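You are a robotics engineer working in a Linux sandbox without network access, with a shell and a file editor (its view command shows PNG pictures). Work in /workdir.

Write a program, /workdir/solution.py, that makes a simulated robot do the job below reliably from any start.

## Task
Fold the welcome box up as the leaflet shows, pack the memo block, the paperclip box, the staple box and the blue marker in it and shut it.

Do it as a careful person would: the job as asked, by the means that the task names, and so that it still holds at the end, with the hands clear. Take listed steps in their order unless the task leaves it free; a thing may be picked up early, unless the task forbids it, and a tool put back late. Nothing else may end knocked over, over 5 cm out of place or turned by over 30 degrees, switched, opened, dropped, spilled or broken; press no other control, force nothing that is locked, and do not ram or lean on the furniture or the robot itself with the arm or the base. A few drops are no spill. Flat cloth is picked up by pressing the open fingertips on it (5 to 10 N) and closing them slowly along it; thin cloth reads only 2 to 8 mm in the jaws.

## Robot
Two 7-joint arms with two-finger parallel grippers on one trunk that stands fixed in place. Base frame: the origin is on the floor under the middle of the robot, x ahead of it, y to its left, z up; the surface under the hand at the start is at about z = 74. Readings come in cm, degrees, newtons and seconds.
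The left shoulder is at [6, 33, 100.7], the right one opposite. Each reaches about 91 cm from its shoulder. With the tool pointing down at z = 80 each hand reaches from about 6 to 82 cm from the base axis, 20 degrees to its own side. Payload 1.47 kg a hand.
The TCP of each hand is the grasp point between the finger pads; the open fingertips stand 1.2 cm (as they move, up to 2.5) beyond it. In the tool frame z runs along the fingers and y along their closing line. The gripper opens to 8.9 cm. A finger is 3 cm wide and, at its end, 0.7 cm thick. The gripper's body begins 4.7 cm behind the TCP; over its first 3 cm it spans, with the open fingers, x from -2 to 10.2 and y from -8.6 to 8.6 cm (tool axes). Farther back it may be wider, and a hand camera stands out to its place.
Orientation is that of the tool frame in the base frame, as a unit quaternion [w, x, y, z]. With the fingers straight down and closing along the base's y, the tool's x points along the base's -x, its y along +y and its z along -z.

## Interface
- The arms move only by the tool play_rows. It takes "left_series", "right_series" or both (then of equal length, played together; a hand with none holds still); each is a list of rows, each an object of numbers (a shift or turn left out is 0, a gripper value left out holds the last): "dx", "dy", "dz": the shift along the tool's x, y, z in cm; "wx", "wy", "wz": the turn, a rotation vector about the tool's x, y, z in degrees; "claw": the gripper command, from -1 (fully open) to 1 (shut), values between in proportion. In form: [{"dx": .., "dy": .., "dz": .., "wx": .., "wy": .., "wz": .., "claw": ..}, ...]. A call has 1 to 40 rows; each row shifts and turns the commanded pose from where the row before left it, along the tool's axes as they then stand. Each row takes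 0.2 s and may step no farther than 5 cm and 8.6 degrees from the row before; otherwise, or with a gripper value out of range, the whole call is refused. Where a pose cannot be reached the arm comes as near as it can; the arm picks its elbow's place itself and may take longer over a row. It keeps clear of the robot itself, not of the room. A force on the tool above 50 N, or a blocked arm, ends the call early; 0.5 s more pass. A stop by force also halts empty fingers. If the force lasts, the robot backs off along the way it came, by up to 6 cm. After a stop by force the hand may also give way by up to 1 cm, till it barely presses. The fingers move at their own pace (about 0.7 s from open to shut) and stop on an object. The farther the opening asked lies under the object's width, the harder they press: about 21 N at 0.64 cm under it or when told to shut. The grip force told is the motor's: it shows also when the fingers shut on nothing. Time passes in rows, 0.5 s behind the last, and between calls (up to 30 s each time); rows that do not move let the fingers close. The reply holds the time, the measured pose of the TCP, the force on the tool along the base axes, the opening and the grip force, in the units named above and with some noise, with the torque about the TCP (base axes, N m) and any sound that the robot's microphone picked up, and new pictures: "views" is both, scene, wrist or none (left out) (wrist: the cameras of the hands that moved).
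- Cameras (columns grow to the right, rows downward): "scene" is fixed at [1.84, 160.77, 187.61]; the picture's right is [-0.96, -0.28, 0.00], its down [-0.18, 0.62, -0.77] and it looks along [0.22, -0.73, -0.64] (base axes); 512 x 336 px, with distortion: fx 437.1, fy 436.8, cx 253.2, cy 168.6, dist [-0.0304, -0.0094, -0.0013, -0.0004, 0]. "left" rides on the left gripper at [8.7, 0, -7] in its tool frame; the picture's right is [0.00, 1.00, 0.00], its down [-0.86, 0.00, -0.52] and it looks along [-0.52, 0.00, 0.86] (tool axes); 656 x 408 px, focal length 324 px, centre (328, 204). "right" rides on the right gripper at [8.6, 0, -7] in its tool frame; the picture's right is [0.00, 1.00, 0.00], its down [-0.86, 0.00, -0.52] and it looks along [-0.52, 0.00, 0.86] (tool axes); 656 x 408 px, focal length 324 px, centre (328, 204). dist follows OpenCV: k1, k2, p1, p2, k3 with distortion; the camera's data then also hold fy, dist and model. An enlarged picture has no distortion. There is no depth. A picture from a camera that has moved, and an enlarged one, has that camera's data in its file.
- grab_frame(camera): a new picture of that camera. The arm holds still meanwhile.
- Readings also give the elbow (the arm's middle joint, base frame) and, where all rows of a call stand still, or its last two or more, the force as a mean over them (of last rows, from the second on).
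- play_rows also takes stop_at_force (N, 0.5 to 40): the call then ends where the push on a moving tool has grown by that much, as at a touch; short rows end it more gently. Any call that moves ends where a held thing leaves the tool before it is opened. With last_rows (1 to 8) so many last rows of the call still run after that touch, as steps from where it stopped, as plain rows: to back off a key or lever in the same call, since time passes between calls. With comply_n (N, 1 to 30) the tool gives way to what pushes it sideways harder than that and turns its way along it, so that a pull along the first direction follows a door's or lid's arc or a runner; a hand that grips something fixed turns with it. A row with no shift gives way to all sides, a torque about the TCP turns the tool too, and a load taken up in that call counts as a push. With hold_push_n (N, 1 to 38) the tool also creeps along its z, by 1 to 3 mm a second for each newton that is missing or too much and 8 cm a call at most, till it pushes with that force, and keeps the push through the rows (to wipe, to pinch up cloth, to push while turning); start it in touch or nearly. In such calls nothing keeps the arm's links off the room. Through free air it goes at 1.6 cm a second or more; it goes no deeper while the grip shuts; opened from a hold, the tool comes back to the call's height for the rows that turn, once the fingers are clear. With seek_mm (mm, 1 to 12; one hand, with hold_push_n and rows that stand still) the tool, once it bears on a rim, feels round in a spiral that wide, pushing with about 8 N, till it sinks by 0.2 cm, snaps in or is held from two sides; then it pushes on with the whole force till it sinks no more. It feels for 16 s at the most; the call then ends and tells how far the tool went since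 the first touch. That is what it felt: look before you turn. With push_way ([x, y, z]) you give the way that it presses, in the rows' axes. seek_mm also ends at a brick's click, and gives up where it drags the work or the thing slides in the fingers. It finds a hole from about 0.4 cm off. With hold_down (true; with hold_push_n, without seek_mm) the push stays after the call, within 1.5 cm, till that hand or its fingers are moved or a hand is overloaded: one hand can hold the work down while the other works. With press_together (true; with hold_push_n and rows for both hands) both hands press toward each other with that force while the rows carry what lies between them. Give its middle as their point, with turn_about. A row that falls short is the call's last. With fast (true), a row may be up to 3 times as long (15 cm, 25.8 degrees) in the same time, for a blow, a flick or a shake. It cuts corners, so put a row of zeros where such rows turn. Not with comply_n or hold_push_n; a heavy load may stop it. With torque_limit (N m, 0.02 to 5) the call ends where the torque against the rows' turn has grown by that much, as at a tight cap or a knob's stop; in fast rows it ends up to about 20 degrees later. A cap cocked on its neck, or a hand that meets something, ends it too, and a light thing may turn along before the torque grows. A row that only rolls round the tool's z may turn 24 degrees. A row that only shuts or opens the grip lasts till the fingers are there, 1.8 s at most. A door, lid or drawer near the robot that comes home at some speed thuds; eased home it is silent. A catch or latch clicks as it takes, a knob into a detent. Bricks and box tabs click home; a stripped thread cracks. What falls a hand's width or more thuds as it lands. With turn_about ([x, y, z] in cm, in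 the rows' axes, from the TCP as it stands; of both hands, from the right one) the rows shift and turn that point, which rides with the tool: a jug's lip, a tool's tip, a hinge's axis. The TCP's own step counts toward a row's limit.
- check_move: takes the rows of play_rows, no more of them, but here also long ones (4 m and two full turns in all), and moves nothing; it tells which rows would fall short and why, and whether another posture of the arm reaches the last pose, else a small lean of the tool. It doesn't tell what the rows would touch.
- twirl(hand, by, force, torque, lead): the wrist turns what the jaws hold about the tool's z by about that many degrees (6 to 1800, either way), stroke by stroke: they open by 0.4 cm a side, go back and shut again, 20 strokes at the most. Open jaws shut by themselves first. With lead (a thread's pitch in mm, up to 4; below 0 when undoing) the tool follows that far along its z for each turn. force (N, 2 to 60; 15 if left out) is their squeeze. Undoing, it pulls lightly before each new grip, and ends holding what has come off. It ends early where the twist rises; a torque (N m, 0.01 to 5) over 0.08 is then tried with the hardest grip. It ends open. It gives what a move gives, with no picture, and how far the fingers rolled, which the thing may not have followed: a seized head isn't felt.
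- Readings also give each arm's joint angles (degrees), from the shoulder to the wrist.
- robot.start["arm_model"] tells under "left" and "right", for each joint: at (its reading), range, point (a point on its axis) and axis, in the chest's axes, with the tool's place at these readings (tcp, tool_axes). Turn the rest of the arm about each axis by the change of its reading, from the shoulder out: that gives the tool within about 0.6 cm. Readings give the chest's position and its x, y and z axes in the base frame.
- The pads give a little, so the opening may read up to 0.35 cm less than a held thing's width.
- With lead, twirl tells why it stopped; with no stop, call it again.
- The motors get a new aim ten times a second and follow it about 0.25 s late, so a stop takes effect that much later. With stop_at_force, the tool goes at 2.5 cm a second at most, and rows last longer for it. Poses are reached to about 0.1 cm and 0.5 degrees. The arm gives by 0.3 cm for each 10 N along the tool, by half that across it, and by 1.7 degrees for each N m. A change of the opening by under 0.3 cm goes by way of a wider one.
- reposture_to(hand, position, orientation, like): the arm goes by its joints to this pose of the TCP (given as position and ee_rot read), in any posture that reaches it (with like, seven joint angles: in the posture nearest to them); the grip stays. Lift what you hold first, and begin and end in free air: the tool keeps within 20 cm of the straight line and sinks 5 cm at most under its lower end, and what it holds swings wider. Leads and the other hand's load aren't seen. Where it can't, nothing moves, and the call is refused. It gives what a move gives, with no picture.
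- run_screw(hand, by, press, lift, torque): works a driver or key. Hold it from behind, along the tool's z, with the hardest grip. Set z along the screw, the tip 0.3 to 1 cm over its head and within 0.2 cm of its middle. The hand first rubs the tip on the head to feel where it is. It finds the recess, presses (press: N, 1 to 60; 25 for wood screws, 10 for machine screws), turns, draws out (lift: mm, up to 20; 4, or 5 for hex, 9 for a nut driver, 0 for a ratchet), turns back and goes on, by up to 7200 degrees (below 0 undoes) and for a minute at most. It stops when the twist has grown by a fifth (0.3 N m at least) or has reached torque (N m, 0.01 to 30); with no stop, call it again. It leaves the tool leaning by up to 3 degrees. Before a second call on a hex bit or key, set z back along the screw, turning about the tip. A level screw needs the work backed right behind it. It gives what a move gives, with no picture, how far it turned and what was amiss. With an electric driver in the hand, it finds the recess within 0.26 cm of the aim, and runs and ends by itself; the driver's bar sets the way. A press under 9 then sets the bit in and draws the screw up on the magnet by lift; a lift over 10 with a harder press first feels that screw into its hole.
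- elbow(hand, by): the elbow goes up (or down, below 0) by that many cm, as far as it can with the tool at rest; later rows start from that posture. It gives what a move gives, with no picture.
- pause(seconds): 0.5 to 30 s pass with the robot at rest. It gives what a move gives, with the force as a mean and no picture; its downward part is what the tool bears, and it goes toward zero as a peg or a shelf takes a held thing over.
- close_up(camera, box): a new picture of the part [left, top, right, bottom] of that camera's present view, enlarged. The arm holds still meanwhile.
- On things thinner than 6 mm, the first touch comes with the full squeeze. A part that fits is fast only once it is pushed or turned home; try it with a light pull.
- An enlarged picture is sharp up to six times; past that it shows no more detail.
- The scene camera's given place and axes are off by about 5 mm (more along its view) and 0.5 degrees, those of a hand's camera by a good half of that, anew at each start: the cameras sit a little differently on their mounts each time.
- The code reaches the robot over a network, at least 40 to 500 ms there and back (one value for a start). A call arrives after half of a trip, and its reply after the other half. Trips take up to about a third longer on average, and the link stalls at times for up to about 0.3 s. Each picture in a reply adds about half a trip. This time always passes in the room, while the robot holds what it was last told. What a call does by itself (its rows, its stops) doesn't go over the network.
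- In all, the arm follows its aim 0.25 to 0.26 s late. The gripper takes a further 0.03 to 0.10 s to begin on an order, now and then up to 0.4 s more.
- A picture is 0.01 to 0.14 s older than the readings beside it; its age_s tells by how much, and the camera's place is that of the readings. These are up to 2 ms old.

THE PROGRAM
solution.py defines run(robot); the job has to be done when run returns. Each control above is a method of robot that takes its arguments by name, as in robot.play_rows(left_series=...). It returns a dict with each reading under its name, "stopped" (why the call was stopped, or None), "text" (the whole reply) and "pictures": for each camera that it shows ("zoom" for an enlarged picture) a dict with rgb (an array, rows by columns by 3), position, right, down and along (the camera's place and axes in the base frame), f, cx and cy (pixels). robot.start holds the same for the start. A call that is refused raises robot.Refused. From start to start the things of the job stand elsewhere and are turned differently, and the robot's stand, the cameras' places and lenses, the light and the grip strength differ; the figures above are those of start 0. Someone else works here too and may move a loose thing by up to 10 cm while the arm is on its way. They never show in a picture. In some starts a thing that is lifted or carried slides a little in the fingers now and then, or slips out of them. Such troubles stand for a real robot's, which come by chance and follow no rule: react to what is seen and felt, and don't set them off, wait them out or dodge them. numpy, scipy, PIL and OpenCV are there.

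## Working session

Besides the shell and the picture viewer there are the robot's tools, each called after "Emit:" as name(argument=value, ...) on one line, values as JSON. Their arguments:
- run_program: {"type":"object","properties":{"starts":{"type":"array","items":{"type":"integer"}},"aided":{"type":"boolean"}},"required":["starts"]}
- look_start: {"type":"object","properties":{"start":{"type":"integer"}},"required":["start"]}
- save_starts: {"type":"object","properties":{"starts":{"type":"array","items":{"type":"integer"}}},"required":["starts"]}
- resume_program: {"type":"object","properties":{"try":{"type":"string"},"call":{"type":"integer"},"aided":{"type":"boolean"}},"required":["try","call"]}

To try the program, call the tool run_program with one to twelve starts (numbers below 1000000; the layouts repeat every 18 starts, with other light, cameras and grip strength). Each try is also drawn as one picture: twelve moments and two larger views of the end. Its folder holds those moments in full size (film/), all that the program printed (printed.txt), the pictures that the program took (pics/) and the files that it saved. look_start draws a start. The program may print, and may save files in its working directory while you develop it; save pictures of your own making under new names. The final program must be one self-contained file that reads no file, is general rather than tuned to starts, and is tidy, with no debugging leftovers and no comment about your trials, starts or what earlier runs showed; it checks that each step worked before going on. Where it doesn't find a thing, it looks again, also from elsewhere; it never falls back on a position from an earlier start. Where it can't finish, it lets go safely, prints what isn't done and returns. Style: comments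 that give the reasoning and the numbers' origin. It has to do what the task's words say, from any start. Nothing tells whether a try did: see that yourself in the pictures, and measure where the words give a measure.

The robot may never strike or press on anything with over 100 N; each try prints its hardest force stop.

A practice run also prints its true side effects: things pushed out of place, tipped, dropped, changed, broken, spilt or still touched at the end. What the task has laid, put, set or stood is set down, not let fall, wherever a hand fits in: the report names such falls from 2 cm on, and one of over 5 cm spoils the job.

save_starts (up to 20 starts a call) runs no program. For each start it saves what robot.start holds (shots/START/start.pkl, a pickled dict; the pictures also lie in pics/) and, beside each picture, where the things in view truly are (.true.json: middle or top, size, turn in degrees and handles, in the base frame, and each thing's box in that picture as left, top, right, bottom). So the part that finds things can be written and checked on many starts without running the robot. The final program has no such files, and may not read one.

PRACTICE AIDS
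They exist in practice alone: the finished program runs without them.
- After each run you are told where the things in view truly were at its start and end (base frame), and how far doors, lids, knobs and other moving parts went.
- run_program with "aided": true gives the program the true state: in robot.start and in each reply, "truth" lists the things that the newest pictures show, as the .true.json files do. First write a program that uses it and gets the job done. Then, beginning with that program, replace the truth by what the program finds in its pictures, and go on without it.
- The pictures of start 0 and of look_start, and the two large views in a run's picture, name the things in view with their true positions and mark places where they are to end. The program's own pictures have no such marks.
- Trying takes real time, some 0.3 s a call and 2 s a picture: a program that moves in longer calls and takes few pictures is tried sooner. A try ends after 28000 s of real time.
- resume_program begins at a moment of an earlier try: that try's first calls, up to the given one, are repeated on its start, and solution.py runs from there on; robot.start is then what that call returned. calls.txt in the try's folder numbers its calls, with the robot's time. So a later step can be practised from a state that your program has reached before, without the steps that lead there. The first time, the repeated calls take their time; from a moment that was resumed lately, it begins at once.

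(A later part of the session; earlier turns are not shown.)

```bash
cd /workdir && cat src/bench.py; cat src/dev.py
```

```text
# ---------------------------------------------------------------- finding, moving and holding the box

TABLE = 74.0
RIM = 5.35      # the top of a standing wall
# Where a hand holds the box down: u, v, and how far it leans out of the other hand's way.
IN_MIDDLE, ON_RIM = (0, -0.3, 28), (0, -9.3, 30)


class Bench(Hands):
    """Keeps track of the box, brings it into reach and holds it down."""

    def __init__(self, robot):
        super().__init__(robot)
        self.box = Box((46, 14, TABLE), 0)  # the search starts from the ground between the hands
        self.home = None                    # where the flat blank lay
        self.held = None                    # the arm that holds the box down, and its spot
        self.loose = []                     # creases that are being worked on
        self.locked = {}                    # creases that the tabs hold at a known angle
        self.shunned = []                   # places of the box where the present step was out of reach

    def look(self, arm):
        view = View(self.robot.grab_frame(camera=arm.name)["pictures"][arm.name], arm.mount)
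        for body in arm.fingers() + self.other(arm).fingers() + self.other(arm).limbs():
            view.hide(body)
        return view

    def adopt(self, views, box):
        """Take over a guess if it fits the pictures. A right fit finds 80 to 95 % of the edges; one that is 1 cm off, about half."""
        found = fit(views, box, self.loose) > 0.62
        if found:
            self.box.centre, self.box.yaw, self.box.angle = box.centre, box.yaw, box.angle
        return found

    def see(self, arm, *earlier):
        """Bring the model up to date with this arm's camera, and the other's if that has the overview."""
        views = [*earlier] + [self.look(each) for each in self.arms if each is arm or self.aloft(each)]
        require(self.adopt(views, self.box.posed(self.locked)), "the box isn't where it was")

    def follow(self, views):
        """The same for a box that may have been pushed by 10 cm."""
        if not self.adopt(views, self.box.posed(self.locked)):
            guess = self.box.posed(self.locked)
            search(views, guess, 12, 30, 1.2)
            require(self.adopt(views, guess), "the box isn't where it was")

    def survey(self, reach, turn):
        """Find the box anew from high up on both sides; failing that, from other places."""
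        for u, v in ((0, 0), (0, -14), (0, 14), (10, 0)):
            guess = Box(self.box.at(u, v), self.box.yaw, {**self.box.angle, **self.locked})
            # The arm that moves away from the other goes first.
            for arm in self.arms[::1 if v > 0 else -1]:
                self.overlook(arm, arm.handy(guess.at(-4, 28 * arm.side - 4, 36)))
            views = [self.look(arm) for arm in self.arms]
            search(views, guess, reach, turn, 1.2, guess.without(self.loose))
            if self.adopt(views, guess):
                return views
        raise Failed("the box is nowhere to be seen")

    def calibrate(self):
        """Find the blank, and from six views of it also how the cameras sit on the hands."""
        for arm in self.arms:
            self.shift(arm, max(0, TABLE + 33 - arm.p[2]) * UP)
        box, views = self.box, self.survey(24, 40)
        for arm in self.arms[::-1]:
            for yaw, u, v, z in ((180 + 90 * arm.side, 0, 15, 24), (180, 2, 5, 22)):
                self.move(arm, arm.upright_at(self.station(arm)))
                self.travel(arm, self.station(arm), (arm.handy(box.at(u, v * arm.side, z), 35, 60), self.tool(yaw), OPEN))
                views.append(self.look(arm))
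            self.leave(arm)
        refine(views, box, {}, (2, 5), [arm.mount for arm in self.arms], (8, 6, 5, 4, 3, 3, 2, 2, 1.5, 1.5, 1.5))
        if min(support([view], box)[1] for view in views) < 0.75:
            for arm in self.arms:
                arm.mount[:] = 0
            raise Failed("the pictures of the blank disagree")
        self.home = box.posed()

    def tool(self, yaw, lean=0.0, away=0.0):
        """Tool axes: the camera toward the robot (yaw 0), the front (90), the leaflet (180) or the lid (270);
        the wrist leaning toward the front by `lean` and toward the leaflet by `away`."""
        return self.box.axes @ rot_y(away) @ rot_x(lean) @ rot_z(yaw) @ DOWN

    def station(self, arm):
        """A free point on the arm's side of the box, above the standing lid and the leaflet (27 cm)."""
        return arm.handy(self.box.at(0, 4 + 23 * arm.side, 33))

    @staticmethod
    def aloft(arm):
        return arm.p[2] > TABLE + 28

    def overlook(self, arm, point):
        """Stand at a free point with the camera looking along the box."""
        self.reposture(arm, point, wrap(self.box.yaw + 90 * arm.side - arm.bearing(point)))

    def lift(self, arm):
        """Rise clear of the walls."""
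        if self.held and self.held[0] is arm:
            self.held = None
        if arm.p[2] < TABLE + 10.5:
            self.shift(arm, (TABLE + 11 - arm.p[2]) * UP)

    def leave(self, arm):
        self.lift(arm)
        if np.linalg.norm(arm.p - self.station(arm)) > 3:
            self.move(arm, arm.upright_at(self.station(arm)))
        if abs(wrap(heading(arm.R) - self.box.yaw + 90 * arm.side)) > 20:
            self.overlook(arm, self.station(arm))

    def go(self, arm, hover, then=()):
        """Go to a pose by the station, and look from both."""
        self.leave(arm)
        overview = self.look(arm)
        self.travel(arm, self.station(arm), hover, then)
        self.see(arm, overview)

    def hop(self, arm, pose):
        """Go over the walls to above a pose and look: straight there if the hand hardly turns, else by the station."""
        self.lift(arm)
        hover = raised(pose, TABLE + 11 - pose[0][2])
        if not self.aloft(arm) and np.linalg.norm(turn_between(arm.R, pose[1])) < 45 and self.reachable(arm, [hover, pose]):
            self.move(arm, hover)
            self.see(arm)
        else:
            self.go(arm, hover, [pose])

    def let_go(self, trouble):
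        """Open a little, draw back along the fingers and rise; the hand that holds the box down goes last."""
        print(f"Trouble: {trouble}.")
        last = self.held[0] if self.held else self.right
        self.held = None
        for arm in (self.other(last), last):
            # Only the things to pack are this thick. They are set down first.
            if arm.opening == 0 and arm.width > 1.6:
                with suppress(Failed):
                    self.shift(arm, -8 * UP, step=0.3, stop_at_force=3)
            for action in (lambda: self.grip(arm, min(OPEN, arm.width + 2)), lambda: self.move(arm, backed(arm.pose, 6), step=1.5),
                           lambda: self.shift(arm, 6 * UP), lambda: self.move(arm, arm.upright_at(self.station(arm)))):
                if not self.aloft(arm):
                    with suppress(Failed):
                        action()

    def strain(self, holder, holds, paths, turns, shifts):
        """How strained it is for one arm to take these poses and the other to follow these paths, with the box turned and shifted."""
        arm, strain = self.other(holder), 0
        for pose in holds:
            more, (_, still) = holder.rehearse([raised(pose, 7), pose], turns, shifts)
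            strain = np.maximum(strain, more)
        for path in paths:
            more, skeletons = arm.rehearse([path[0]] + self.steps(path[0], path[1:], 8, 16), turns, shifts)
            near = np.max([np.maximum(crowding(s[:, :9], still), crowding(still[:, :9], s)) for s in skeletons], 0)
            strain = np.maximum(strain, more + near)
        return strain

    def best_place(self, holder, holds, paths):
        """Where the box should lie for that; where it is, unless a move is clearly better.

        It stays on the ground that the flat blank covered: the leaflet stands just behind that and
        leans away by 0.7 cm a cm, and the tray lies beyond its front end.
        """
        box = self.box
        u, v, turns = np.mgrid[-9:9.1:1.5, -18:12.1:2, -30:31:5].reshape(3, -1)
        spin = Rotation.from_rotvec(np.outer(turns, UP), degrees=True).as_matrix()
        centres = box.centre + np.c_[u, v, 0 * u] @ box.axes.T
        points = np.vstack([box.corners(name) for name in PANELS] + [hull(pose) for path in paths for pose in path])
        pu, pv, pz = self.home.local(centres[:, None] + (points - box.centre) @ spin.swapaxes(1, 2)).T
        over = np.max([(pu - 15.2 - 0.7 * pz).max(0), (-20.3 - 3 * pz - pv).max(0), (-14.7 - pu[:4]).max(0)], 0)
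        cost = 30 * np.maximum(over, 0) + 0.03 * np.hypot(u, v) + 0.015 * abs(turns) + 0.7 * (abs(u) + abs(v) + abs(turns) > 0)
        for place in self.shunned:
            cost += 5 * (np.linalg.norm(centres - place.centre, axis=1) + abs(box.yaw + turns - place.yaw) / 3 < 5)
        best = np.argsort(cost)[:600]
        i = best[np.argmin(cost[best] + self.strain(holder, holds, paths, turns[best], centres[best] - spin[best] @ box.centre))]
        return Box(centres[i], box.yaw + turns[i]) if u[i] or v[i] or turns[i] else box

    def carry(self, arm, place):
        """Slide the pinched box to a place."""
        box, turn = self.box, rot_z(place.yaw - self.box.yaw)
        require(self.move(arm, (place.centre + turn @ (arm.p - box.centre), turn @ arm.R, arm.opening), step=1, turn=3, carrying=True),
                "the box slipped from the fingers")
        box.centre, box.yaw = place.centre, place.yaw

    def pinch(self, arm, what):
        """Shut the fingers on card, which reads 0.2 to 0.3 cm, and 0.9 cm at the double front wall."""
        self.grip(arm, 0)
        require(0.08 < arm.width < 1.4, f"the fingers missed the {what}")

    def bring(self, holder, holds, paths=()):
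        """Take the box by a side wall to where the holder's poses and the other arm's paths are in easy reach."""
        def grasp():
            # The fingertips stay above what is packed.
            point = self.box.at(HALF_U * holder.side, 1.5 * holder.side, 2.9)
            return pose_for(point, self.tool(180 + 90 * holder.side, -15 * holder.side), CARD)[:2] + (5,)
        self.leave(self.other(holder))
        place = self.best_place(holder, [grasp(), *holds], paths)
        if place is not self.box:
            self.hop(holder, grasp())
            self.move(holder, grasp())
            self.pinch(holder, "side wall")
            self.carry(holder, place)
            self.grip(holder, 5)

    def hold_pose(self, arm, u, v, lean):
        """Both fingertips on the base or on the front wall's rim, apart so that the box can't turn.

        The wider they stand, the more the load pries them open; at 6.5 cm a weak gripper gives way under 36 N.
        """
        R = self.tool(180 + 90 * arm.side, -lean * arm.side)
        if abs(v) > HALF_V:
            return pose_for(self.box.at(u, v, RIM), R, 5.6, x=0.5)
        return pose_for(self.box.at(u, v, CARD), R, 5.6, x=1.5)

    def hold(self, arm, spot, force, against=(0, 0, 0)):
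        """Press the box down from above a spot, ready for the other hand's push `against` it."""
        pose = self.hold_pose(arm, *spot)
        if self.held != (arm, spot):
            self.move(arm, raised(pose, 0.5))
            self.press(arm, -10 * UP, 8)
            self.held = arm, spot
        self.press(arm, -force * UP, 8, hold_down=True)
        # The leaning fingers flex as they are loaded. Easing that strain keeps it from shifting the box later.
        for _ in range(2):
            off = (arm.force - self.box.axes @ against) * vec(1, 1, 0)
            if np.linalg.norm(off) > 2:
                self.move(arm, *[(arm.p + 0.04 * off, arm.R, arm.opening)] * 3, push=-force * UP, hold_down=True)
        require(-1 < arm.pos[2] - pose[0][2] < 0.4, "the hand doesn't stand firmly on the box")

    def steady(self, holder, spot, paths, force, against=(0, 0, 0)):
        """Hold the box down at a spot, having brought it to where the other arm can follow these paths."""
        if paths:
            self.bring(holder, [self.hold_pose(holder, *spot)], paths)
        if self.held != (holder, spot):
            self.leave(self.other(holder))
            self.hop(holder, self.hold_pose(holder, *spot))
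        self.hold(holder, spot, force, against)


# ---- dev only
import pickle,time,traceback
TN={'left side':'near side','right side':'far side','lid flap':'flap','left lid wing':'near wing','right lid wing':'far wing','left front ear':'near front ear','left back ear':'near back ear','right front ear':'far front ear','right back ear':'far back ear'}
_out=open('out.txt','w')
def P(*a): print(*a,file=_out,flush=True)
np.set_printoptions(suppress=True,precision=2,linewidth=200)
class Spy:
    def __init__(s,robot):
        s._r=robot; s.start=robot.start; s.Refused=robot.Refused; s.log=[]; s.n=0; s.tag=''; s.truth={}; s.seen={}; s.snaps={}; s.faults=[]
        if 'arm_model' not in s.start: s.start=dict(pickle.load(open('/workdir/shots/0/start.pkl','rb')),**s.start)
    def __getattr__(s,name):
        f=getattr(s._r,name)
        def g(**kw):
            if s.faults and name not in('grab_frame','check_move'):
                st=[f'{x.name}:{x.line}' for x in traceback.extract_stack()]
                for F in list(s.faults):
                    if any(x.startswith(F[0]+':') and F[1] in x for x in st):
                        F[2]-=1
                        if F[2]==0:
                            s.faults.remove(F); P('INJECT',s.n,F[0],F[1],F[3:] and F[3].__name__)
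                            if len(F)<4: raise Failed('injected')
                            kw=F[3](s.job,kw) or kw
            s.n+=1
            try: r=f(**kw)
            except s.Refused as e:
                P('   refused',s.n,name,str(e)[:150]); s.log.append(dict(n=s.n,name=name,tag=s.tag,kw=kw,r={'text':str(e)})); raise
            if r.get('pictures'):
                for t in r.get('truth') or []:
                    n=t['name'].replace('welcome box ',''); n=TN.get(n,n); s.truth[n]=t; s.seen[n]=s.n
            s.log.append(dict(n=s.n,name=name,tag=s.tag,kw=kw,r=r))
            if r.get('stopped') and 'stop_at_force' not in kw and 'held thing' not in r['stopped']: P('   !',s.n,r['stopped'][:150])
            if name=='check_move':
                if 'fall short' in r['text']: P('   check',s.n,r['text'][:170])
            else:
                for w in ("heard","short by"):
                    if w in r['text']: P('   *',s.n,r['text'][max(0,r['text'].index(w)-40*(w!='heard')):][:120].replace('\n',' '))
            return r
        return g
    def save(s): pickle.dump(s.log,open('log.pkl','wb')); pickle.dump(s.snaps,open('snaps.pkl','wb'))
SH=lambda n:n.split()[0][0]+'wing' if 'wing' in n else ''.join(w[0] for w in n.split()).upper() if ' ' in n else n
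import sys as _sys
def caller():
    f=_sys._getframe(2); o=[]
    while f and f.f_code.co_name!='attempt':
        if f.f_code.co_name not in('see','adopt'): o.append(f.f_code.co_name)
        f=f.f_back
    return '<'.join(o[:3])
_fit=fit
def fit(views,box,loose=()):
    global SUP
    r=_fit(views,box,loose); SUP=[support([v],box) for v in views]; return r
class DevJob(Job):
    def adopt(s,views,box):
        r=s.robot; r.snaps['fit',r.n]=(box.posed(),list(s.loose),len(views)); ok=super().adopt(views,box); T=r.truth; m=f"{r.n} {caller()} "+'/'.join(f'{a}:{b:.2f}' for a,b in SUP)
        if 'welcome box' in T:
            t=T['welcome box']; tb=Box((*t['centre'][:2],74),t['yaw']); m+=f" err{tb.local(box.centre)[:2]} {box.yaw-t['yaw']:.1f}"+(f" TILT{t['tilt']}" if t['tilt'] else '')
            for n in PANELS:
                if n in T and 'now' in T[n] and r.seen[n]>r.n-12 and (n in s.loose or abs(box.angle[n]-T[n]['now'])>(1.5 if n in('lid','back wall') else 6)): m+=f" {SH(n)}={box.angle[n]:.0f}({T[n]['now']:.0f})"
        else: m+=f" {box.centre[:2]} {box.yaw:.1f}"+''.join(f" {SH(n)}={box.angle[n]:.0f}" for n in s.loose)
        P(m+('' if ok else ' REJECTED')); return ok
    def best_place(s,*a):
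        b=super().best_place(*a)
        if b is not s.box: P('  place',s.box.local(b.centre)[:2],round(b.yaw-s.box.yaw),'home',s.home.local(b.centre)[:2],round(b.yaw-s.home.yaw))
        return b
    def in_place(s,it):
        ok=super().in_place(it); t=s.robot.truth.get(it.name)
        P('  ',s.robot.n,it.name,np.array(it.dbg),s.box.local(it.centre)[:2],round(wrap(2*(it.yaw-s.box.yaw))/2),ok,*(['err',(it.centre-vec(*t['centre']))[:2],'z',t['centre'][2]] if t else [])); return ok
    def let_go(s,t):
        P('TROUBLE',s.robot.n,_sys.exc_info()[1],'|',[f.name for f in traceback.extract_tb(_sys.exc_info()[2])][1:]); super().let_go(t)
    def snap(s,i):
        s.robot.snaps[s.robot.n]=dict(step=i,box=vars(s.box.posed()),home=s.home and vars(s.home),held=s.held and (s.held[0].name,s.held[1]),locked=s.locked,mounts=[a.mount.copy() for a in s.arms],opening=[a.opening for a in s.arms])
def run(robot):
    robot=Spy(robot); job=DevJob(robot); plan=job.plan(); robot.job=job; first=0; t0=time.time()
    if RESUME:
        S=pickle.load(open(f'/workdir/runs/{RESUME[0]}/snaps.pkl','rb'))[RESUME[1]]; first=RESUME[2] if RESUME[2:] else S['step']; mk=lambda d:Box(d['centre'],d['yaw'],d['angle'])
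        job.box=mk(S['box']); job.home=mk(S['home']); job.locked=S['locked']; job.held=S['held'] and (getattr(job,S['held'][0]),S['held'][1]); robot.n=RESUME[1]
        for a,m,o in zip(job.arms,S['mounts'],S['opening']): a.mount[:]=m; a.opening=o
    try:
        if RESUME: HOOK(job)
        for i,(title,*step) in list(enumerate(plan))[first:LAST]:
            job.snap(i); P(f'== {robot.n} {title} [{time.time()-t0:.0f}s]')
            if not job.attempt(*step): print('Not done:',title); P('GAVE UP'); break
            if i==0: HOOK(job); P('  mounts',*[a.mount for a in job.arms],job.box.centre,round(job.box.yaw,1))
        else: print('done'); P('DONE',robot.n,round(time.time()-t0))
    except Exception: P(traceback.format_exc()); print('EXC')
    finally:
        for k,v in robot.snaps.items():
            if isinstance(k,tuple): robot.snaps[k]=(vars(v[0]),*v[1:])
        robot.save()
RESUME=None; LAST=99
def HOOK(job): pass

LAY=[(38,30),(46,18),(40,21),(40,9),(46,22),(43,22),(45.5,6),(49,7),(38,21.5),(39,11),(41,16),(41,20),(49,20),(41,-.6),(45.5,22),(57,22),(51,28),(48,29)]
YAW=[23,3,-7,13,10,-8,15,17,-20,12,-6,-17,-8,12,-11,1,1,-7]
def layout(job): return int(np.argmin(np.linalg.norm(np.array(LAY)-job.home.centre[:2],axis=1)+abs(np.array(YAW)-job.home.yaw)/2))
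def drop(job,kw):
    r=kw['right_series']; r[len(r)//3]['claw']=-1
def misplace(job,kw): kw['right_series'][0]['dx']+=1.8
def moved(job,kw): job.box.centre=job.box.centre+vec(-3,5,0); job.box.yaw+=8
def short(job,kw):
    for k in kw:
        if 'series' in k: kw[k]=[{}]
def weak(job,kw):
    for r in kw['left_series']:
        if 'claw' in r: r['claw']=min(r['claw'],claw_for(2.1))
def weakblind(job,kw):
    weak(job,kw); ck=job.check
    def once(arm,name,e,l): job.check=ck; ck(arm,name,e,0); job.box.angle[name]=96; job.locked[name]=96
    job.check=once; pl=job.push_lid
    def pl2(st): job.locked.pop('near wing',0); job.locked.pop('far wing',0); pl(st)
    job.push_lid=pl2
FT=dict(D0=['swing_up','p + ahead',1],D0f=['swing_up','p + ahead',3],D=['fold_side','pose(150',1],E=['fold_side','rest(14)',2],F=['fold_ear','0.15 - tight',2],F2=['fold_ear','0.15 - tight',3],
 G0=['raise_front','rest(5)',1],G1=['roll_front','(105, 120',1],G2=['latch_front','jaws(3.1, 1.2)',1],G3=['latch_front','vec(u, 0, z)',1],
 I0=['take_flap','at_flap(), step=2',1],I1=['raise_back','self.leave(holder)',1],I2=['raise_back','push=-8',3],B=['fold_wing','backed(squeeze(50), 5)',2],J=['fold_flap','rest(8)',1],
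 W=['fold_wing','np.linspace(50, 163',2,weak],A=['fold_wing','np.linspace(50, 163',2,weakblind],T0=['tuck','right, off,',1],T1=['tuck','lid_pose(7.9)',1],
 K=['pack','raised(place, 2.5)',2,misplace],K4=['pack','raised(place, 2.5)',4,misplace],L=['pack','self.swing',3,drop],L4=['pack','self.swing',7,drop],M=['pack','self.swing',3,moved],M0=['fold_ear','self.go(',1,moved])
def inject(table):
    def H(job):
        job.robot.faults=[list(FT[k]) for k in table.get(layout(job),'').split()]; P('layout',layout(job),table.get(layout(job)))
    return H
```

```bash
cd /workdir && cat src/motion.py
```

```text
import copy
import re
from contextlib import suppress
from itertools import pairwise, product

import cv2
import numpy as np
from scipy.spatial.transform import Rotation

# ---------------------------------------------------------------- geometry helpers

DOWN = np.diag([-1.0, 1.0, -1.0])   # fingers down, camera on the side of -x
UP = np.array([0.0, 0.0, 1.0])


class Failed(Exception):
    """This go at a step didn't work."""


class OutOfReach(Failed):
    """An arm can't get at its work where the box lies now."""


def require(condition, otherwise):
    if not condition:
        raise Failed(otherwise)


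def vec(*a):
    return np.array(a, float)


def unit(a):
    return np.asarray(a, float) / np.linalg.norm(a)


def rot(axis, degrees):
    return Rotation.from_rotvec(unit(axis) * np.radians(degrees)).as_matrix()


def rot_x(degrees):
    return rot((1, 0, 0), degrees)


def rot_y(degrees):
    return rot((0, 1, 0), degrees)


def rot_z(degrees):
    return rot((0, 0, 1), degrees)


def turn_between(R0, R1):
    """Rotation vector (degrees, in R0's axes) that takes R0 to R1."""
    return np.degrees(Rotation.from_matrix(R0.T @ R1).as_rotvec())


def turned(R, rotvec):
    return R @ Rotation.from_rotvec(np.radians(rotvec)).as_matrix()


def from_quat(q):
    return Rotation.from_quat([q[1], q[2], q[3], q[0]]).as_matrix()


def to_quat(R):
    x, y, z, w = Rotation.from_matrix(R).as_quat()
    return [float(w), float(x), float(y), float(z)]


def heading(R):
    """How far a hand is turned from DOWN about the vertical, once it is set upright the shortest way."""
    return np.degrees(np.arctan2(-R[1, 0] - R[0, 1], R[1, 1] - R[0, 0]))


def sin(degrees):
    return np.sin(np.radians(degrees))


def cos(degrees):
    return np.cos(np.radians(degrees))


def wrap(degrees):
    return (degrees + 180.0) % 360.0 - 180.0


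# ---------------------------------------------------------------- the arms

OPEN = 8.9
WRIST = 24.7    # from the TCP back to the wrist's middle, by the arm model


def tip_reach(width):
    """How far the fingertips stand beyond the TCP at this opening.

    Each finger rides on a 5.5 cm crank; touching the table gives 1.24 cm open and 2.46 cm shut.
    """
    return np.sqrt(5.5 ** 2 - (width / 2 - 0.9) ** 2) - 2.965


def claw_for(width):
    return float(np.clip(1.0 - 2.0 * width / OPEN, -1.0, 1.0))


def pose_for(point, R, opening, x=0.0, finger=0):
    """The pose that brings a fingertip to a point.

    x picks the place across the finger (its corners are at +-1.5), finger the pad (-1 or 1; 0 is
    midway between them).
    """
    return point - R @ vec(x, finger * opening / 2, tip_reach(opening)), R, opening


def backed(pose, distance, opening=None):
    """The pose drawn back along the fingers."""
    p, R, width = pose
    return p - distance * R[:, 2], R, width if opening is None else opening


def raised(pose, height):
    return (pose[0] + height * UP, *pose[1:])


def hull(pose):
    """Outermost points of the hand: fingertips, knuckles, body, camera and wrist."""
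    p, R, opening = pose
    tip, half = tip_reach(opening), opening / 2
    points = [(sx * x, sy * y, z) for sx in (-1, 1) for sy in (-1, 1)
              for x, y, z in ((1.5, half + 0.7, tip), (2.0, half + 4.2, -4.7), (3.7, 4.0, -8.0), (4.0, 4.0, -WRIST))]
    return p + np.array(points + [(10.2, -2.0, -6.0), (10.2, 2.0, -6.0)]) @ R.T


def crowding(arm, points):
    """By how much points come too near an arm's skeleton.

    check_move objects from 12 cm on, and at the thick foot (the first three points) from 15 cm.
    """
    room = np.where(np.arange(arm.shape[1]) < 3, 17.5, 15)
    return np.maximum(0, room - np.linalg.norm(arm[:, :, None] - points[:, None], axis=3).min(2)).max(1)


class Linkage:
    """An arm's joints as the robot describes them, worked out for many postures (rows of q) at once."""

    def __init__(self, model, chest, chest_axes):
        self.zero, self.range = np.array(model["at"]), np.array(model["range"])
        self.points = chest + np.array([*model["point"], model["tcp"]]) @ chest_axes
        self.axes, self.tool = np.array(model["axis"]) @ chest_axes, (model["tool_axes"] @ chest_axes).T

    def forward(self, q):
        """The joints' points with the TCP last, the joints' axes, and the tool's axes."""
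        R, points, axes = np.eye(3)[None], [np.tile(self.points[0], (len(q), 1))], []
        for i, axis in enumerate(self.axes):
            R = R @ Rotation.from_rotvec(np.outer(q[:, i] - self.zero[i], axis), degrees=True).as_matrix()
            points.append(points[-1] + R @ (self.points[i + 1] - self.points[i]))
            axes.append(R @ axis)
        return np.stack(points, 1), np.stack(axes, 1), R @ self.tool

    def follow(self, q, p, R, rounds):
        """Move toward poses with the least joint motion, as the arm does. Gives the postures and the cm that they miss by."""
        for _ in range(rounds + 1):
            points, axes, tool = self.forward(q)
            # A radian of turn counts as 20 cm.
            miss = np.c_[p - points[:, 7], 20 * Rotation.from_matrix(R @ tool.swapaxes(1, 2)).as_rotvec()]
            J = np.concatenate([np.cross(axes, points[:, 7:] - points[:, :7]), 20 * axes], 2)
            step = np.degrees(J @ np.linalg.solve(J.swapaxes(1, 2) @ J + np.eye(6), miss[..., None]))[..., 0]
            q = q + step * 25 / np.maximum(25, abs(step).max(1, keepdims=True))
        return q, np.linalg.norm(miss, axis=1)

    def skeleton(self, q):
        """Points along the middle of the foot and upper arm (5), the forearm (4), and the hand with its camera (5)."""
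        points, axes, tool = self.forward(q)
        shoulder, upper, elbow, wrist, tcp = (points[:, i] for i in (0, 2, 3, 4, 7))
        fore = axes[:, 4] * np.sum((elbow - wrist) * axes[:, 4], 1, keepdims=True)
        hand = [tcp + tool @ vec(*a) for a in ((0, 0, -WRIST), (0, 0, -15), (0, -5, -5), (0, 5, -5), (8.7, 0, -7))]
        return np.stack([shoulder - 22 * UP, shoulder - 11 * UP, shoulder, (shoulder + upper) / 2, upper]
                        + [wrist + s * fore for s in (1, 0.67, 0.33, 0)] + hand, 1)


class Arm:
    """One arm's readings, and the pose that it was last told (rows are relative to that)."""

    def __init__(self, name, start):
        self.name, self.side = name, 1 if name == "left" else -1
        self.linkage = Linkage(start["arm_model"][name], np.array(start["chest position"]), np.array(start["chest axes"]))
        self.shoulder, self.mount = self.linkage.points[0], np.zeros(6)
        self.read(start)
        self.opening = min(self.width, OPEN)

    def read(self, reply):
        n = self.name
        self.pos, self.ori = np.array(reply[n + "_position"]), from_quat(reply[n + "_ee_rot"])
        self.force = np.array(reply.get(n + "_mean force", reply[n + "_force"]))
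        self.torque = np.array(reply[n + "_ft_torque"])
        self.width, self.joints = reply[n + "_width"], reply[n + "_joint angles"]
        # Rows count from the commanded pose, which force control and stops shift unseen. It is
        # the measured pose less the arm's give: 0.03 cm/N along the tool, half of that across it.
        self.p, self.R = self.pos - self.ori @ (vec(0.015, 0.015, 0.03) * (self.ori.T @ self.force)), self.ori

    @property
    def pose(self):
        return self.p, self.R, self.opening

    def bearing(self, point):
        return np.degrees(np.arctan2(*(point - self.shoulder).T[1::-1]))

    def elbow_up(self, bearing, roll):
        """Joint angles with the elbow over the line to the hand; at roll 0 the camera is on the side away from the shoulder."""
        return np.stack(np.broadcast_arrays(-self.side * bearing, 0, 0, 115, 0, 65, self.side * roll), -1)

    def rehearse(self, poses, turns, shifts):
        """Play poses through on the model, turned about the vertical and shifted in many ways at once.

        Gives for each way how strained it is (0 is at ease), and the arm's skeleton at each pose.
        """
        spin = Rotation.from_rotvec(np.outer(turns, UP), degrees=True).as_matrix()
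        first, upright = shifts + spin @ poses[0][0], heading(poses[0][1])
        bearing = self.bearing(first)
        q = self.elbow_up(bearing, wrap(upright + turns + 180 - bearing))
        q = self.linkage.follow(q, first + 10 * UP, spin @ rot_z(upright) @ DOWN, 6)[0]
        strain, skeletons, (low, high) = np.zeros(len(q)), [], self.linkage.range.T
        for i, (p, R, _) in enumerate(poses):
            q, miss = self.linkage.follow(q, shifts + spin @ p, spin @ R, 2 if i else 7)
            skeletons.append(self.linkage.skeleton(q))
            # Near a joint's end the arm swings its elbow out; the elbow itself is straight at 23 degrees.
            at_end, straight = np.maximum(0, 10 - np.minimum(q - low, high - q).min(1)), np.maximum(0, 55 - q[:, 3])
            strain = np.maximum(strain, 3 * np.maximum(0, miss - 0.3) + 0.04 * at_end + 0.15 * straight
                                + crowding(skeletons[-1][:, :5], skeletons[-1][:, 8:]))
        return strain, skeletons

    def handy(self, point, near=40, far=52):
        """The nearest place at this height where the upright hand is neither cramped nor stretched."""
        out = (point - self.shoulder) * vec(1, 1, 0)
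        return point + (np.clip(np.linalg.norm(out), near, far) - np.linalg.norm(out)) * unit(out)

    def upright_at(self, point):
        """The upright pose at a point that leaves the last joint about as it is."""
        return point, rot_z(heading(self.R) + self.bearing(point) - self.bearing(self.p)) @ DOWN, self.opening

    def fingers(self):
        """The corners of the fingers and their knuckles, a little too large, as convex bodies."""
        half, tip = self.width / 2, tip_reach(self.width)
        shapes = [(1.75, [(half - 0.3, tip), (half + 1, tip), (half - 0.3, tip - 4.5), (half + 2, tip - 4.5)]),
                  (2.0, [(half, tip - 4.5), (half + 2.4, tip - 4.5), (0.5, -8), (half / 2 + 5, -7)])]
        return [self.pos + np.array([(sx * x, sy * y, z) for sx in (-1, 1) for y, z in profile]) @ self.ori.T
                for x, profile in shapes for sy in (-1, 1)]

    def limbs(self):
        """The same for the gripper's body, its camera and the forearm."""
        blocks = [((-4, 4), (-4.5, 4.5), (-6, -WRIST - 4)), ((4, 11), (-2.5, 2.5), (-5, -11))]
        forearm = self.linkage.skeleton(np.array([self.joints]))[0, [5, 8], None] + list(product((-4, 4), repeat=3))
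        return [self.pos + np.array(list(product(*block))) @ self.ori.T for block in blocks] + [np.vstack(forearm)]


class Hands:
    """Moves both arms along paths: lists of (TCP, tool axes, opening) in the base frame."""

    def __init__(self, robot):
        self.robot = robot
        self.left, self.right = Arm("left", robot.start), Arm("right", robot.start)
        self.arms, self.heard = (self.left, self.right), ""

    def other(self, arm):
        return self.left if arm is self.right else self.right

    def take(self, reply):
        self.heard += reply["text"]
        self.left.read(reply)
        self.right.read(reply)
        return reply

    @staticmethod
    def steps(start, path, step, turn):
        """Cut a path into poses one row apart."""
        poses, (p0, R0, w0) = [], start
        for p1, R1, w1 in path:
            rotvec = turn_between(R0, R1)
            n = int(max(1, np.ceil(max(np.linalg.norm(p1 - p0) / step, np.linalg.norm(rotvec) / turn) - 1e-6)))
            for s in np.arange(1, n + 1) / n:
                poses.append((p0 + (p1 - p0) * s, turned(R0, rotvec * s), w0 + (w1 - w0) * s))
            p0, R0, w0 = p1, R1, w1
        return poses

    @staticmethod
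    def rows(arm, poses):
        rows, (p0, R0, w0) = [], arm.pose
        for p, R, w in poses:
            shift = np.r_[R0.T @ (p - p0), turn_between(R0, R)]
            rows.append(dict(zip(("dx", "dy", "dz", "wx", "wy", "wz"), map(float, shift))))
            if abs(w - w0) > 1e-6:
                rows[-1]["claw"] = claw_for(w)
            p0, R0, w0 = p, R, w
        return rows

    def move(self, arm, *path, step=4.0, turn=8.0, push=None, carrying=False, **options):
        """Follow a path, pressing with the force vector `push` if given; tells whether it got to the end."""
        poses = self.steps(arm.pose, path, step, turn)
        while poses:
            if push is not None:
                options.update(hold_push_n=float(np.linalg.norm(push)), push_way=[float(a) for a in arm.R.T @ unit(push)])
            reply = self.take(self.robot.play_rows(**{arm.name + "_series": self.rows(arm, poses[:40])}, **options))
            why = reply["stopped"] or ""
            row = re.search(r"row (\d+)", why)
            done = min(int(row.group(1)) if row else 40, len(poses))
            arm.opening = poses[done - 1][2]
            # Card that touches both fingers counts as held, so letting off it ends a call too.
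            if "held thing left" in why and not carrying:
                poses = self.steps(arm.pose, poses[done:] or poses[-1:], step, turn)
            elif why and ("stop_at_force" in options or "held thing left" in why):
                return False
            elif why or push is None and "short by" in reply["text"] and np.linalg.norm(arm.p - poses[done - 1][0]) > 1:
                raise Failed(f"the {arm.name} arm was stopped")
            else:
                poses = poses[done:]
        return True

    def shift(self, arm, by, **options):
        return self.move(arm, (arm.p + by, arm.R, arm.opening), **options)

    def grip(self, arm, opening):
        return self.move(arm, *[(arm.p, arm.R, opening)] * 2)

    def press(self, arm, force, rows, **options):
        self.move(arm, *[arm.pose] * rows, push=force, **options)

    def rest(self, seconds=0.5):
        self.take(self.robot.pause(seconds=seconds))

    def reachable(self, arm, path):
        return "fall short" not in self.robot.check_move(**{arm.name + "_series": self.rows(arm, path)})["text"]

    def travel(self, arm, via, hover, then=()):
        """Go to `hover` by the free point `via`, where the arm takes up a posture that also reaches `then`.

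        The last joint ends with the camera toward the shoulder, so near there both windings are tried.
        """
        work = arm.bearing((then or [hover])[0][0])
        roll = wrap(heading(hover[1]) + 180 - work)
        for winding in [roll] + [roll - 360 * np.sign(roll)] * bool(abs(roll) > 120):
            self.reposture(arm, via, winding + work - arm.bearing(via))
            if self.reachable(arm, [hover, *then]):
                return self.move(arm, hover)
        raise OutOfReach(f"the {arm.name} arm can't reach its work")

    def reposture(self, arm, point, roll):
        """Stand upright at a free point with the elbow up; at roll 0 the camera is on the side away from the shoulder."""
        bearing, roll = arm.bearing(point), np.clip(roll, -160, 160)
        like = arm.elbow_up(bearing, roll)
        try:
            self.take(self.robot.reposture_to(hand=arm.name, position=[float(a) for a in point], like=[float(a) for a in like],
                                              orientation=to_quat(rot_z(bearing + roll + 180) @ DOWN)))
        except self.robot.Refused:
            # Rows get there too, but leave the elbow where it is.
            self.move(arm, arm.upright_at(point))
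```

```bash
cd /workdir && ls runs | tail -22; cat lg2.py; cat t15.py; sed -n 1,60p runs/057_start66/out.txt | cut -c1-220
```

```text
055_start39
055_start42
055_start52
055_start7
056_start20
056_start23
056_start26
056_start29
056_start31
056_start42
056_start44
056_start52
057_start54
057_start55
057_start57
057_start58
057_start60
057_start61
057_start63
057_start64
057_start66
057_start70
import sys,glob,pickle,numpy as np
# compact: lg2.py 57s66 l 88-99
r,_,st=sys.argv[1].partition('s'); run=sorted(glob.glob(f'/workdir/runs/{int(r):03d}_start{st}'))[0]
log=pickle.load(open(run+'/log.pkl','rb')); off=log[0]['n']
for a in sys.argv[3:]:
  lo,_,hi=a.partition('-')
  for n in range(int(lo),int(hi or lo)+1):
    e=log[n-off]; r=e['r']; k=e['kw']
    if e['name'] in('grab_frame','check_move'): continue
    d=''.join(f"{x[0]}{len(v)}" if 'series' in x else f" p{v:.0f}" if x=='hold_push_n' else f" s{v}" if x in('stop_at_force','seconds') else '' for x,v in k.items()) or e['name'][:4]
    print(n,d,*[f"{r[s+'_position']} F{np.round(r[s+'_force']).astype(int).tolist()} w{r[s+'_width']} g{r[s+'_grip_force']:.0f}".replace(', ',' ') for s in('left','right') if s[0] in sys.argv[2]],(r.get('stopped') or '')[:60])
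import pickle,glob,sys,numpy as np
np.set_printoptions(suppress=True,precision=2,linewidth=220)
rows=[]
for d in sorted(sum((glob.glob(f'runs/{a}*') for a in sys.argv[1:]),[])):
    log=pickle.load(open(d+'/log.pkl','rb')); k=0
    for i,e in enumerate(log[:-2]):
        for h in('left','right'):
            if len(e['kw'].get(h+'_series',[]))==19 and abs(e['kw'].get('hold_push_n',0)-9)<.01:
                P=[np.array(log[j]['r'][h+'_position']) for j in range(i-2,i+2)]; F=[np.array(log[j]['r'][h+'_force']) for j in range(i-2,i+2)]
                w=P[3]-P[0]; w[2]=0; w/=np.linalg.norm(w); rad=P[0]-[6,33 if h=='left' else -33,0]; rad[2]=0; r=np.linalg.norm(rad); rad/=r
                kind='far' if h=='left' else 'front' if log[i+1]['kw'].get('hold_push_n',9)<5 else 'near'
                rows.append((kind,d[5:].replace('start',''),r,-9*w@rad,F[0][2],P[1][2]-P[0][2],F[1][2],(P[1]-P[0])@w,(P[2]-P[1])@w,P[2][2]-P[0][2],F[2][2],-F[3]@w,F[3][2]))
print('r Frad | Fz0 dz1 Fz1 adv1 adv2 dz2 Fz2 | Fend Fzend')
for kind in('near','far','front'):
    A=np.array([x[2:] for x in rows if x[0]==kind]); print(kind,len(A)); print(' min ',A.min(0)); print(' mean',A.mean(0)); print(' max ',A.max(0))
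    if kind=='far':
        for x in sorted((x for x in rows if x[0]==kind),key=lambda x:-x[5])[:9]: print('  ',x[1],np.array(x[2:]))
== 0 find the blank [0s]
6 survey<calibrate 578:0.93/757:0.90 err[-0.04  0.14] 0.6
layout 12 None
  mounts [ 0.    0.14 -0.11 -0.05 -0.15 -0.01] [ 0.01 -0.07  0.48  0.13 -0.15  0.09] [48.84 20.15 74.  ] -7.5
== 30 fold the side walls [62s]
36 go<hop<steady 736:0.96/258:0.98/687:0.95 err[-0.05 -0.16] 0.5
46 go<fold_side<fold_sides 707:0.95/149:0.97 err[ 0.04 -0.08] 0.6
59 check<fold_side<fold_sides 318:0.98 err[ 0.1  -0.05] -0.2 NS=88(88) NFE=-15(-15) NBE=-16(-15)
  place [-4.5 -0. ] 5 home [-4.06  0.12] 5
71 go<hop<bring 777:0.96/598:0.93/376:0.90 err[-0.09 -0.11] -0.1
81 hop<steady<fold_sides 623:0.93/329:0.98 err[-0.07 -0.12] -0.2
91 go<fold_side<fold_sides 572:0.92/188:0.89 err[ 0.09 -0.18] -0.1
103 check<fold_side<fold_sides 316:0.73 err[ 0.14 -0.3 ] 0.4 FS=51(2) FFE=-4(0) FBE=7(0)
TROUBLE 103 the far side stands at only 51 degrees | ['fold_sides', 'fold_side', 'check', 'require']
116 survey 763:0.89/862:0.90 err[ 0.07 -0.1 ] 0.5
  place [-0.  2.] 0 home [-4.15  1.52] 6
124 go<hop<bring 789:0.96/775:0.90/389:0.86 err[-0.01 -0.14] 0.4 FS=34(2) FFE=-8(0)
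133 hop<steady<fold_sides 729:0.91/343:0.82 err[-0.06 -0.11] 0.3 FS=25(2) FFE=-12(0) FBE=-10(0)
143 go<fold_side<fold_sides 697:0.88/221:0.78 err[ 0.03 -0.15] 0.4 FS=36(3) FFE=-5(0) FBE=-1(0)
151 check<fold_side<fold_sides 326:0.72 err[ 0.23 -0.31] 0.7 FS=54(3) FFE=-0(0) FBE=5(0)
TROUBLE 151 the far side stands at only 54 degrees | ['fold_sides', 'fold_side', 'check', 'require']
164 survey 762:0.89/800:0.91 err[ 0.02 -0.04] 0.5
  place [0. 0.] -5 home [-4.18  0.97] 1
172 go<hop<bring 781:0.96/772:0.90/391:0.85 err[-0.03 -0.09] 0.4 FS=33(3) FFE=-10(0)
181 hop<steady<fold_sides 782:0.87/320:0.86 err[-0.01 -0.14] -0.3 FS=45(3) FFE=-10(0) FBE=-6(0)
191 go<fold_side<fold_sides 734:0.89/222:0.74 err[-0.07 -0.17] -0.4 FS=32(3) FFE=-12(0) FBE=-9(0)
199 check<fold_side<fold_sides 334:0.74 err[ 0.2  -0.27] -0.1 FS=53(3) FFE=-2(0) FBE=3(0)
TROUBLE 199 the far side stands at only 53 degrees | ['fold_sides', 'fold_side', 'check', 'require']
212 survey 755:0.89/867:0.92 err[-0.02 -0.07] -0.2
220 go<hop<steady 799:0.95/799:0.90/348:0.83 err[-0.02 -0.11] -0.2 FS=35(3) FFE=-7(0) FBE=-11(0)
230 go<fold_side<fold_sides 756:0.87/219:0.83 err[ 0.12 -0.21] -0.1 FS=40(3) FFE=-3(0) FBE=-0(0)
238 check<fold_side<fold_sides 335:0.75 err[ 0.19 -0.38] -0.1 FS=50(3) FFE=-4(0) FBE=3(0)
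TROUBLE 238 the far side stands at only 50 degrees | ['fold_sides', 'fold_side', 'check', 'require']
251 survey 767:0.89/910:0.89 err[ 0.09 -0.03] -0.2
259 go<hop<steady 790:0.95/800:0.90/344:0.82 err[ 0.04 -0.1 ] -0.3 FS=39(3) FFE=-8(0) FBE=-7(0)
269 go<fold_side<fold_sides 753:0.89/222:0.80 err[-0.06 -0.2 ] -0.5 FS=29(3) FFE=-13(0) FBE=-7(0)
277 check<fold_side<fold_sides 326:0.74 err[ 0.22 -0.29] -0.3 FS=54(3) FFE=-2(0) FBE=5(0)
TROUBLE 277 the far side stands at only 54 degrees | ['fold_sides', 'fold_side', 'check', 'require']
290 survey 760:0.89/874:0.91 err[-0.03 -0.08] 0.5
  place [0. 2.] 5 home [-3.92  1.05] 6
298 go<hop<bring 791:0.95/746:0.90/390:0.84 err[-0.08 -0.11] 0.4 FS=32(3) FFE=-10(0)
308 hop<steady<fold_sides 799:0.91/345:0.82 err[-0.02 -0.18] 0.5 FS=33(3) FFE=-8(0) FBE=-12(0)
318 go<fold_side<fold_sides 751:0.92/228:0.81 err[-0.1  -0.23] 0.4 FS=22(3) FFE=-15(0) FBE=-10(0)
326 check<fold_side<fold_sides 327:0.74 err[ 0.16 -0.33] -0.3 FS=53(3) FFE=-2(0) FBE=5(0)
TROUBLE 326 the far side stands at only 53 degrees | ['fold_sides', 'fold_side', 'check', 'require']
339 survey 763:0.90/867:0.91 err[-0.05 -0.09] 0.4
347 go<hop<steady 786:0.96/796:0.90/346:0.83 err[-0.08 -0.14] 0.4 FS=31(3) FFE=-10(0) FBE=-9(0)
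357 go<fold_side<fold_sides 755:0.86/222:0.80 err[ 0.08 -0.16] 0.5 FS=40(3) FFE=-5(0) FBE=-2(0)
364 check<fold_side<fold_sides 326:0.74 err[ 0.14 -0.33] 0.5 FS=51(3) FFE=-4(0) FBE=5(0)
TROUBLE 364 the far side stands at only 51 degrees | ['fold_sides', 'fold_side', 'check', 'require']
377 survey 806:0.90/897:0.91 err[ 0.08 -0.02] 0.5
  place [-0.  2.] 0 home [-3.73  1.45] 6
385 go<hop<bring 790:0.95/761:0.91/427:0.85 err[ 0.02 -0.09] 0.4 FS=35(3) FFE=-8(0)
394 hop<steady<fold_sides 730:0.88/323:0.81 err[ 0.02 -0.16] -0.2 FS=43(3) FFE=-5(0) FBE=-6(0)
404 go<fold_side<fold_sides 683:0.89/221:0.74 err[-0.06 -0.17] -0.3 FS=31(3) FFE=-11(0) FBE=-8(0)
412 check<fold_side<fold_sides 326:0.73 err[ 0.15 -0.29] -0.1 FS=52(3) FFE=-2(0) FBE=5(0)
TROUBLE 412 the far side stands at only 52 degrees | ['fold_sides', 'fold_side', 'check', 'require']
GAVE UP
```

```bash
cd /workdir && python3 t15.py 055 056 057; python3 lg2.py 57s66 l 92-101; python3 lg2.py 57s66 r 47-57
```

```text
r Frad | Fz0 dz1 Fz1 adv1 adv2 dz2 Fz2 | Fend Fzend
near 32
 min  [31.51 -7.82  2.6  -0.03  2.4   0.5   0.32  0.01 -1.1  -0.66 -1.2 ]
 mean [51.8  -4.43  4.48  0.01  4.75  0.73  0.48  0.05  2.    7.86  1.21]
 max  [63.73  0.78  6.7   0.04  7.8   0.96  0.56  0.09  5.   10.47  3.  ]
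far 30
 min  [43.35  6.86  2.5   0.03 -1.3   0.52  0.33  0.01 -1.7   0.04 -1.1 ]
 mean [53.01  8.38  4.09  0.15 -0.2   0.83  0.44  0.05 -0.47  6.66 -0.03]
 max  [63.57  8.99  5.5   0.25  1.    1.32  1.58  0.15  0.8   9.2   1.2 ]
   056_20 [48.74  8.95  4.5   0.25  0.2   0.78  0.38  0.04 -0.2   5.97 -1.1 ]
   056_52 [57.72  8.97  4.2   0.24  0.1   0.85  0.35  0.03 -0.3   7.06 -1.1 ]
   057_58 [51.92  8.62  4.4   0.22  1.    0.58  0.37  0.02  0.6   7.28  0.3 ]
   055_52 [58.35  8.97  4.9   0.21  0.    1.11  0.44  0.07 -0.7   6.55 -1.1 ]
   055_26 [49.09  8.97  3.3   0.2  -0.3   0.8   0.37  0.06 -1.2   7.97  0.6 ]
   057_64 [50.08  8.71  4.6   0.19 -0.7   0.66  0.41  0.06 -1.    6.09  0.1 ]
   055_23 [51.65  8.98  2.6   0.19  0.    1.02  0.4   0.01  0.8   6.97  0.3 ]
   056_26 [47.81  8.99  4.2   0.18 -1.3   0.71  0.45  0.04 -1.2   6.67  0.4 ]
   057_66 [56.92  8.84  3.9   0.18 -0.4   0.75  0.36  0.07  0.4   0.8   0.1 ]
front 27
 min  [42.73 -8.8   1.6  -0.03  1.1   0.57  0.3   0.03  0.4   1.34 -1.5 ]
 mean [52.19 -4.49  4.59  0.01  4.7   0.77  0.33  0.06  2.58  2.3  -0.27]
 max  [59.76 -0.24  6.3   0.04  8.3   1.05  0.4   0.09  4.9   3.35  1.3 ]
92 l2 [62.09 23.88 76.46] F[0 0 -1] w5.97 g0 
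93 l5 p4 [62.18 23.86 76.11] F[0 0 4] w5.97 g0 
94 l5 p4 [62.18 23.86 76.11] F[-1 0 4] w5.97 g0 
95 l7 p9 [61.43 23.98 76.29] F[9 1 0] w5.97 g0 
96 l19 p9 [61.08 23.77 76.18] F[8 0 0] w5.97 g0 
97 l14 p9 [59.39 23.79 78.43] F[1 0 0] w5.97 g0 
98 l15 [52.74 24.12 78.28] F[0 0 0] w5.97 g0 
99 l1 [53.04 24.11 78.7] F[0 0 0] w5.97 g0 
100 l1 [52.86 24.05 78.36] F[0 0 1] w5.97 g0 
101  s14 [52.86 24.06 78.36] F[0 0 0] w5.97 g0 
47 r2 [31.22 18.88 76.72] F[0 0 0] w5.98 g0 
48 r5 p4 [31.3 18.89 76.1] F[-1 -2 4] w6.04 g1 
49 r5 p4 [31.3 18.89 76.11] F[0 0 3] w6.04 g1 
50 r7 p9 [32.06 18.73 76.08] F[-10 -2 4] w6.05 g2 
51 r19 p9 [32.57 18.84 76.16] F[-9 1 0] w6.01 g0 
52 r14 p9 [33.73 18.64 78.68] F[-9 0 3] w6.01 g0 
53 r15 [40.73 17.86 78.98] F[-8 -2 6] w6.12 g3 
54 r1 [40.93 17.88 78.69] F[-10 -4 10] w6.23 g5 
55 r1 [41.0 17.85 78.62] F[-10 -1 8] w6.17 g4 
56  s14 [41.1 17.85 78.55] F[-9 -2 7] w6.13 g3 
57 r7 [40.06 17.67 79.33] F[-2 0 1] w6.0 g0 stopped in row 3 (right hand): the held thing left the tool;
```

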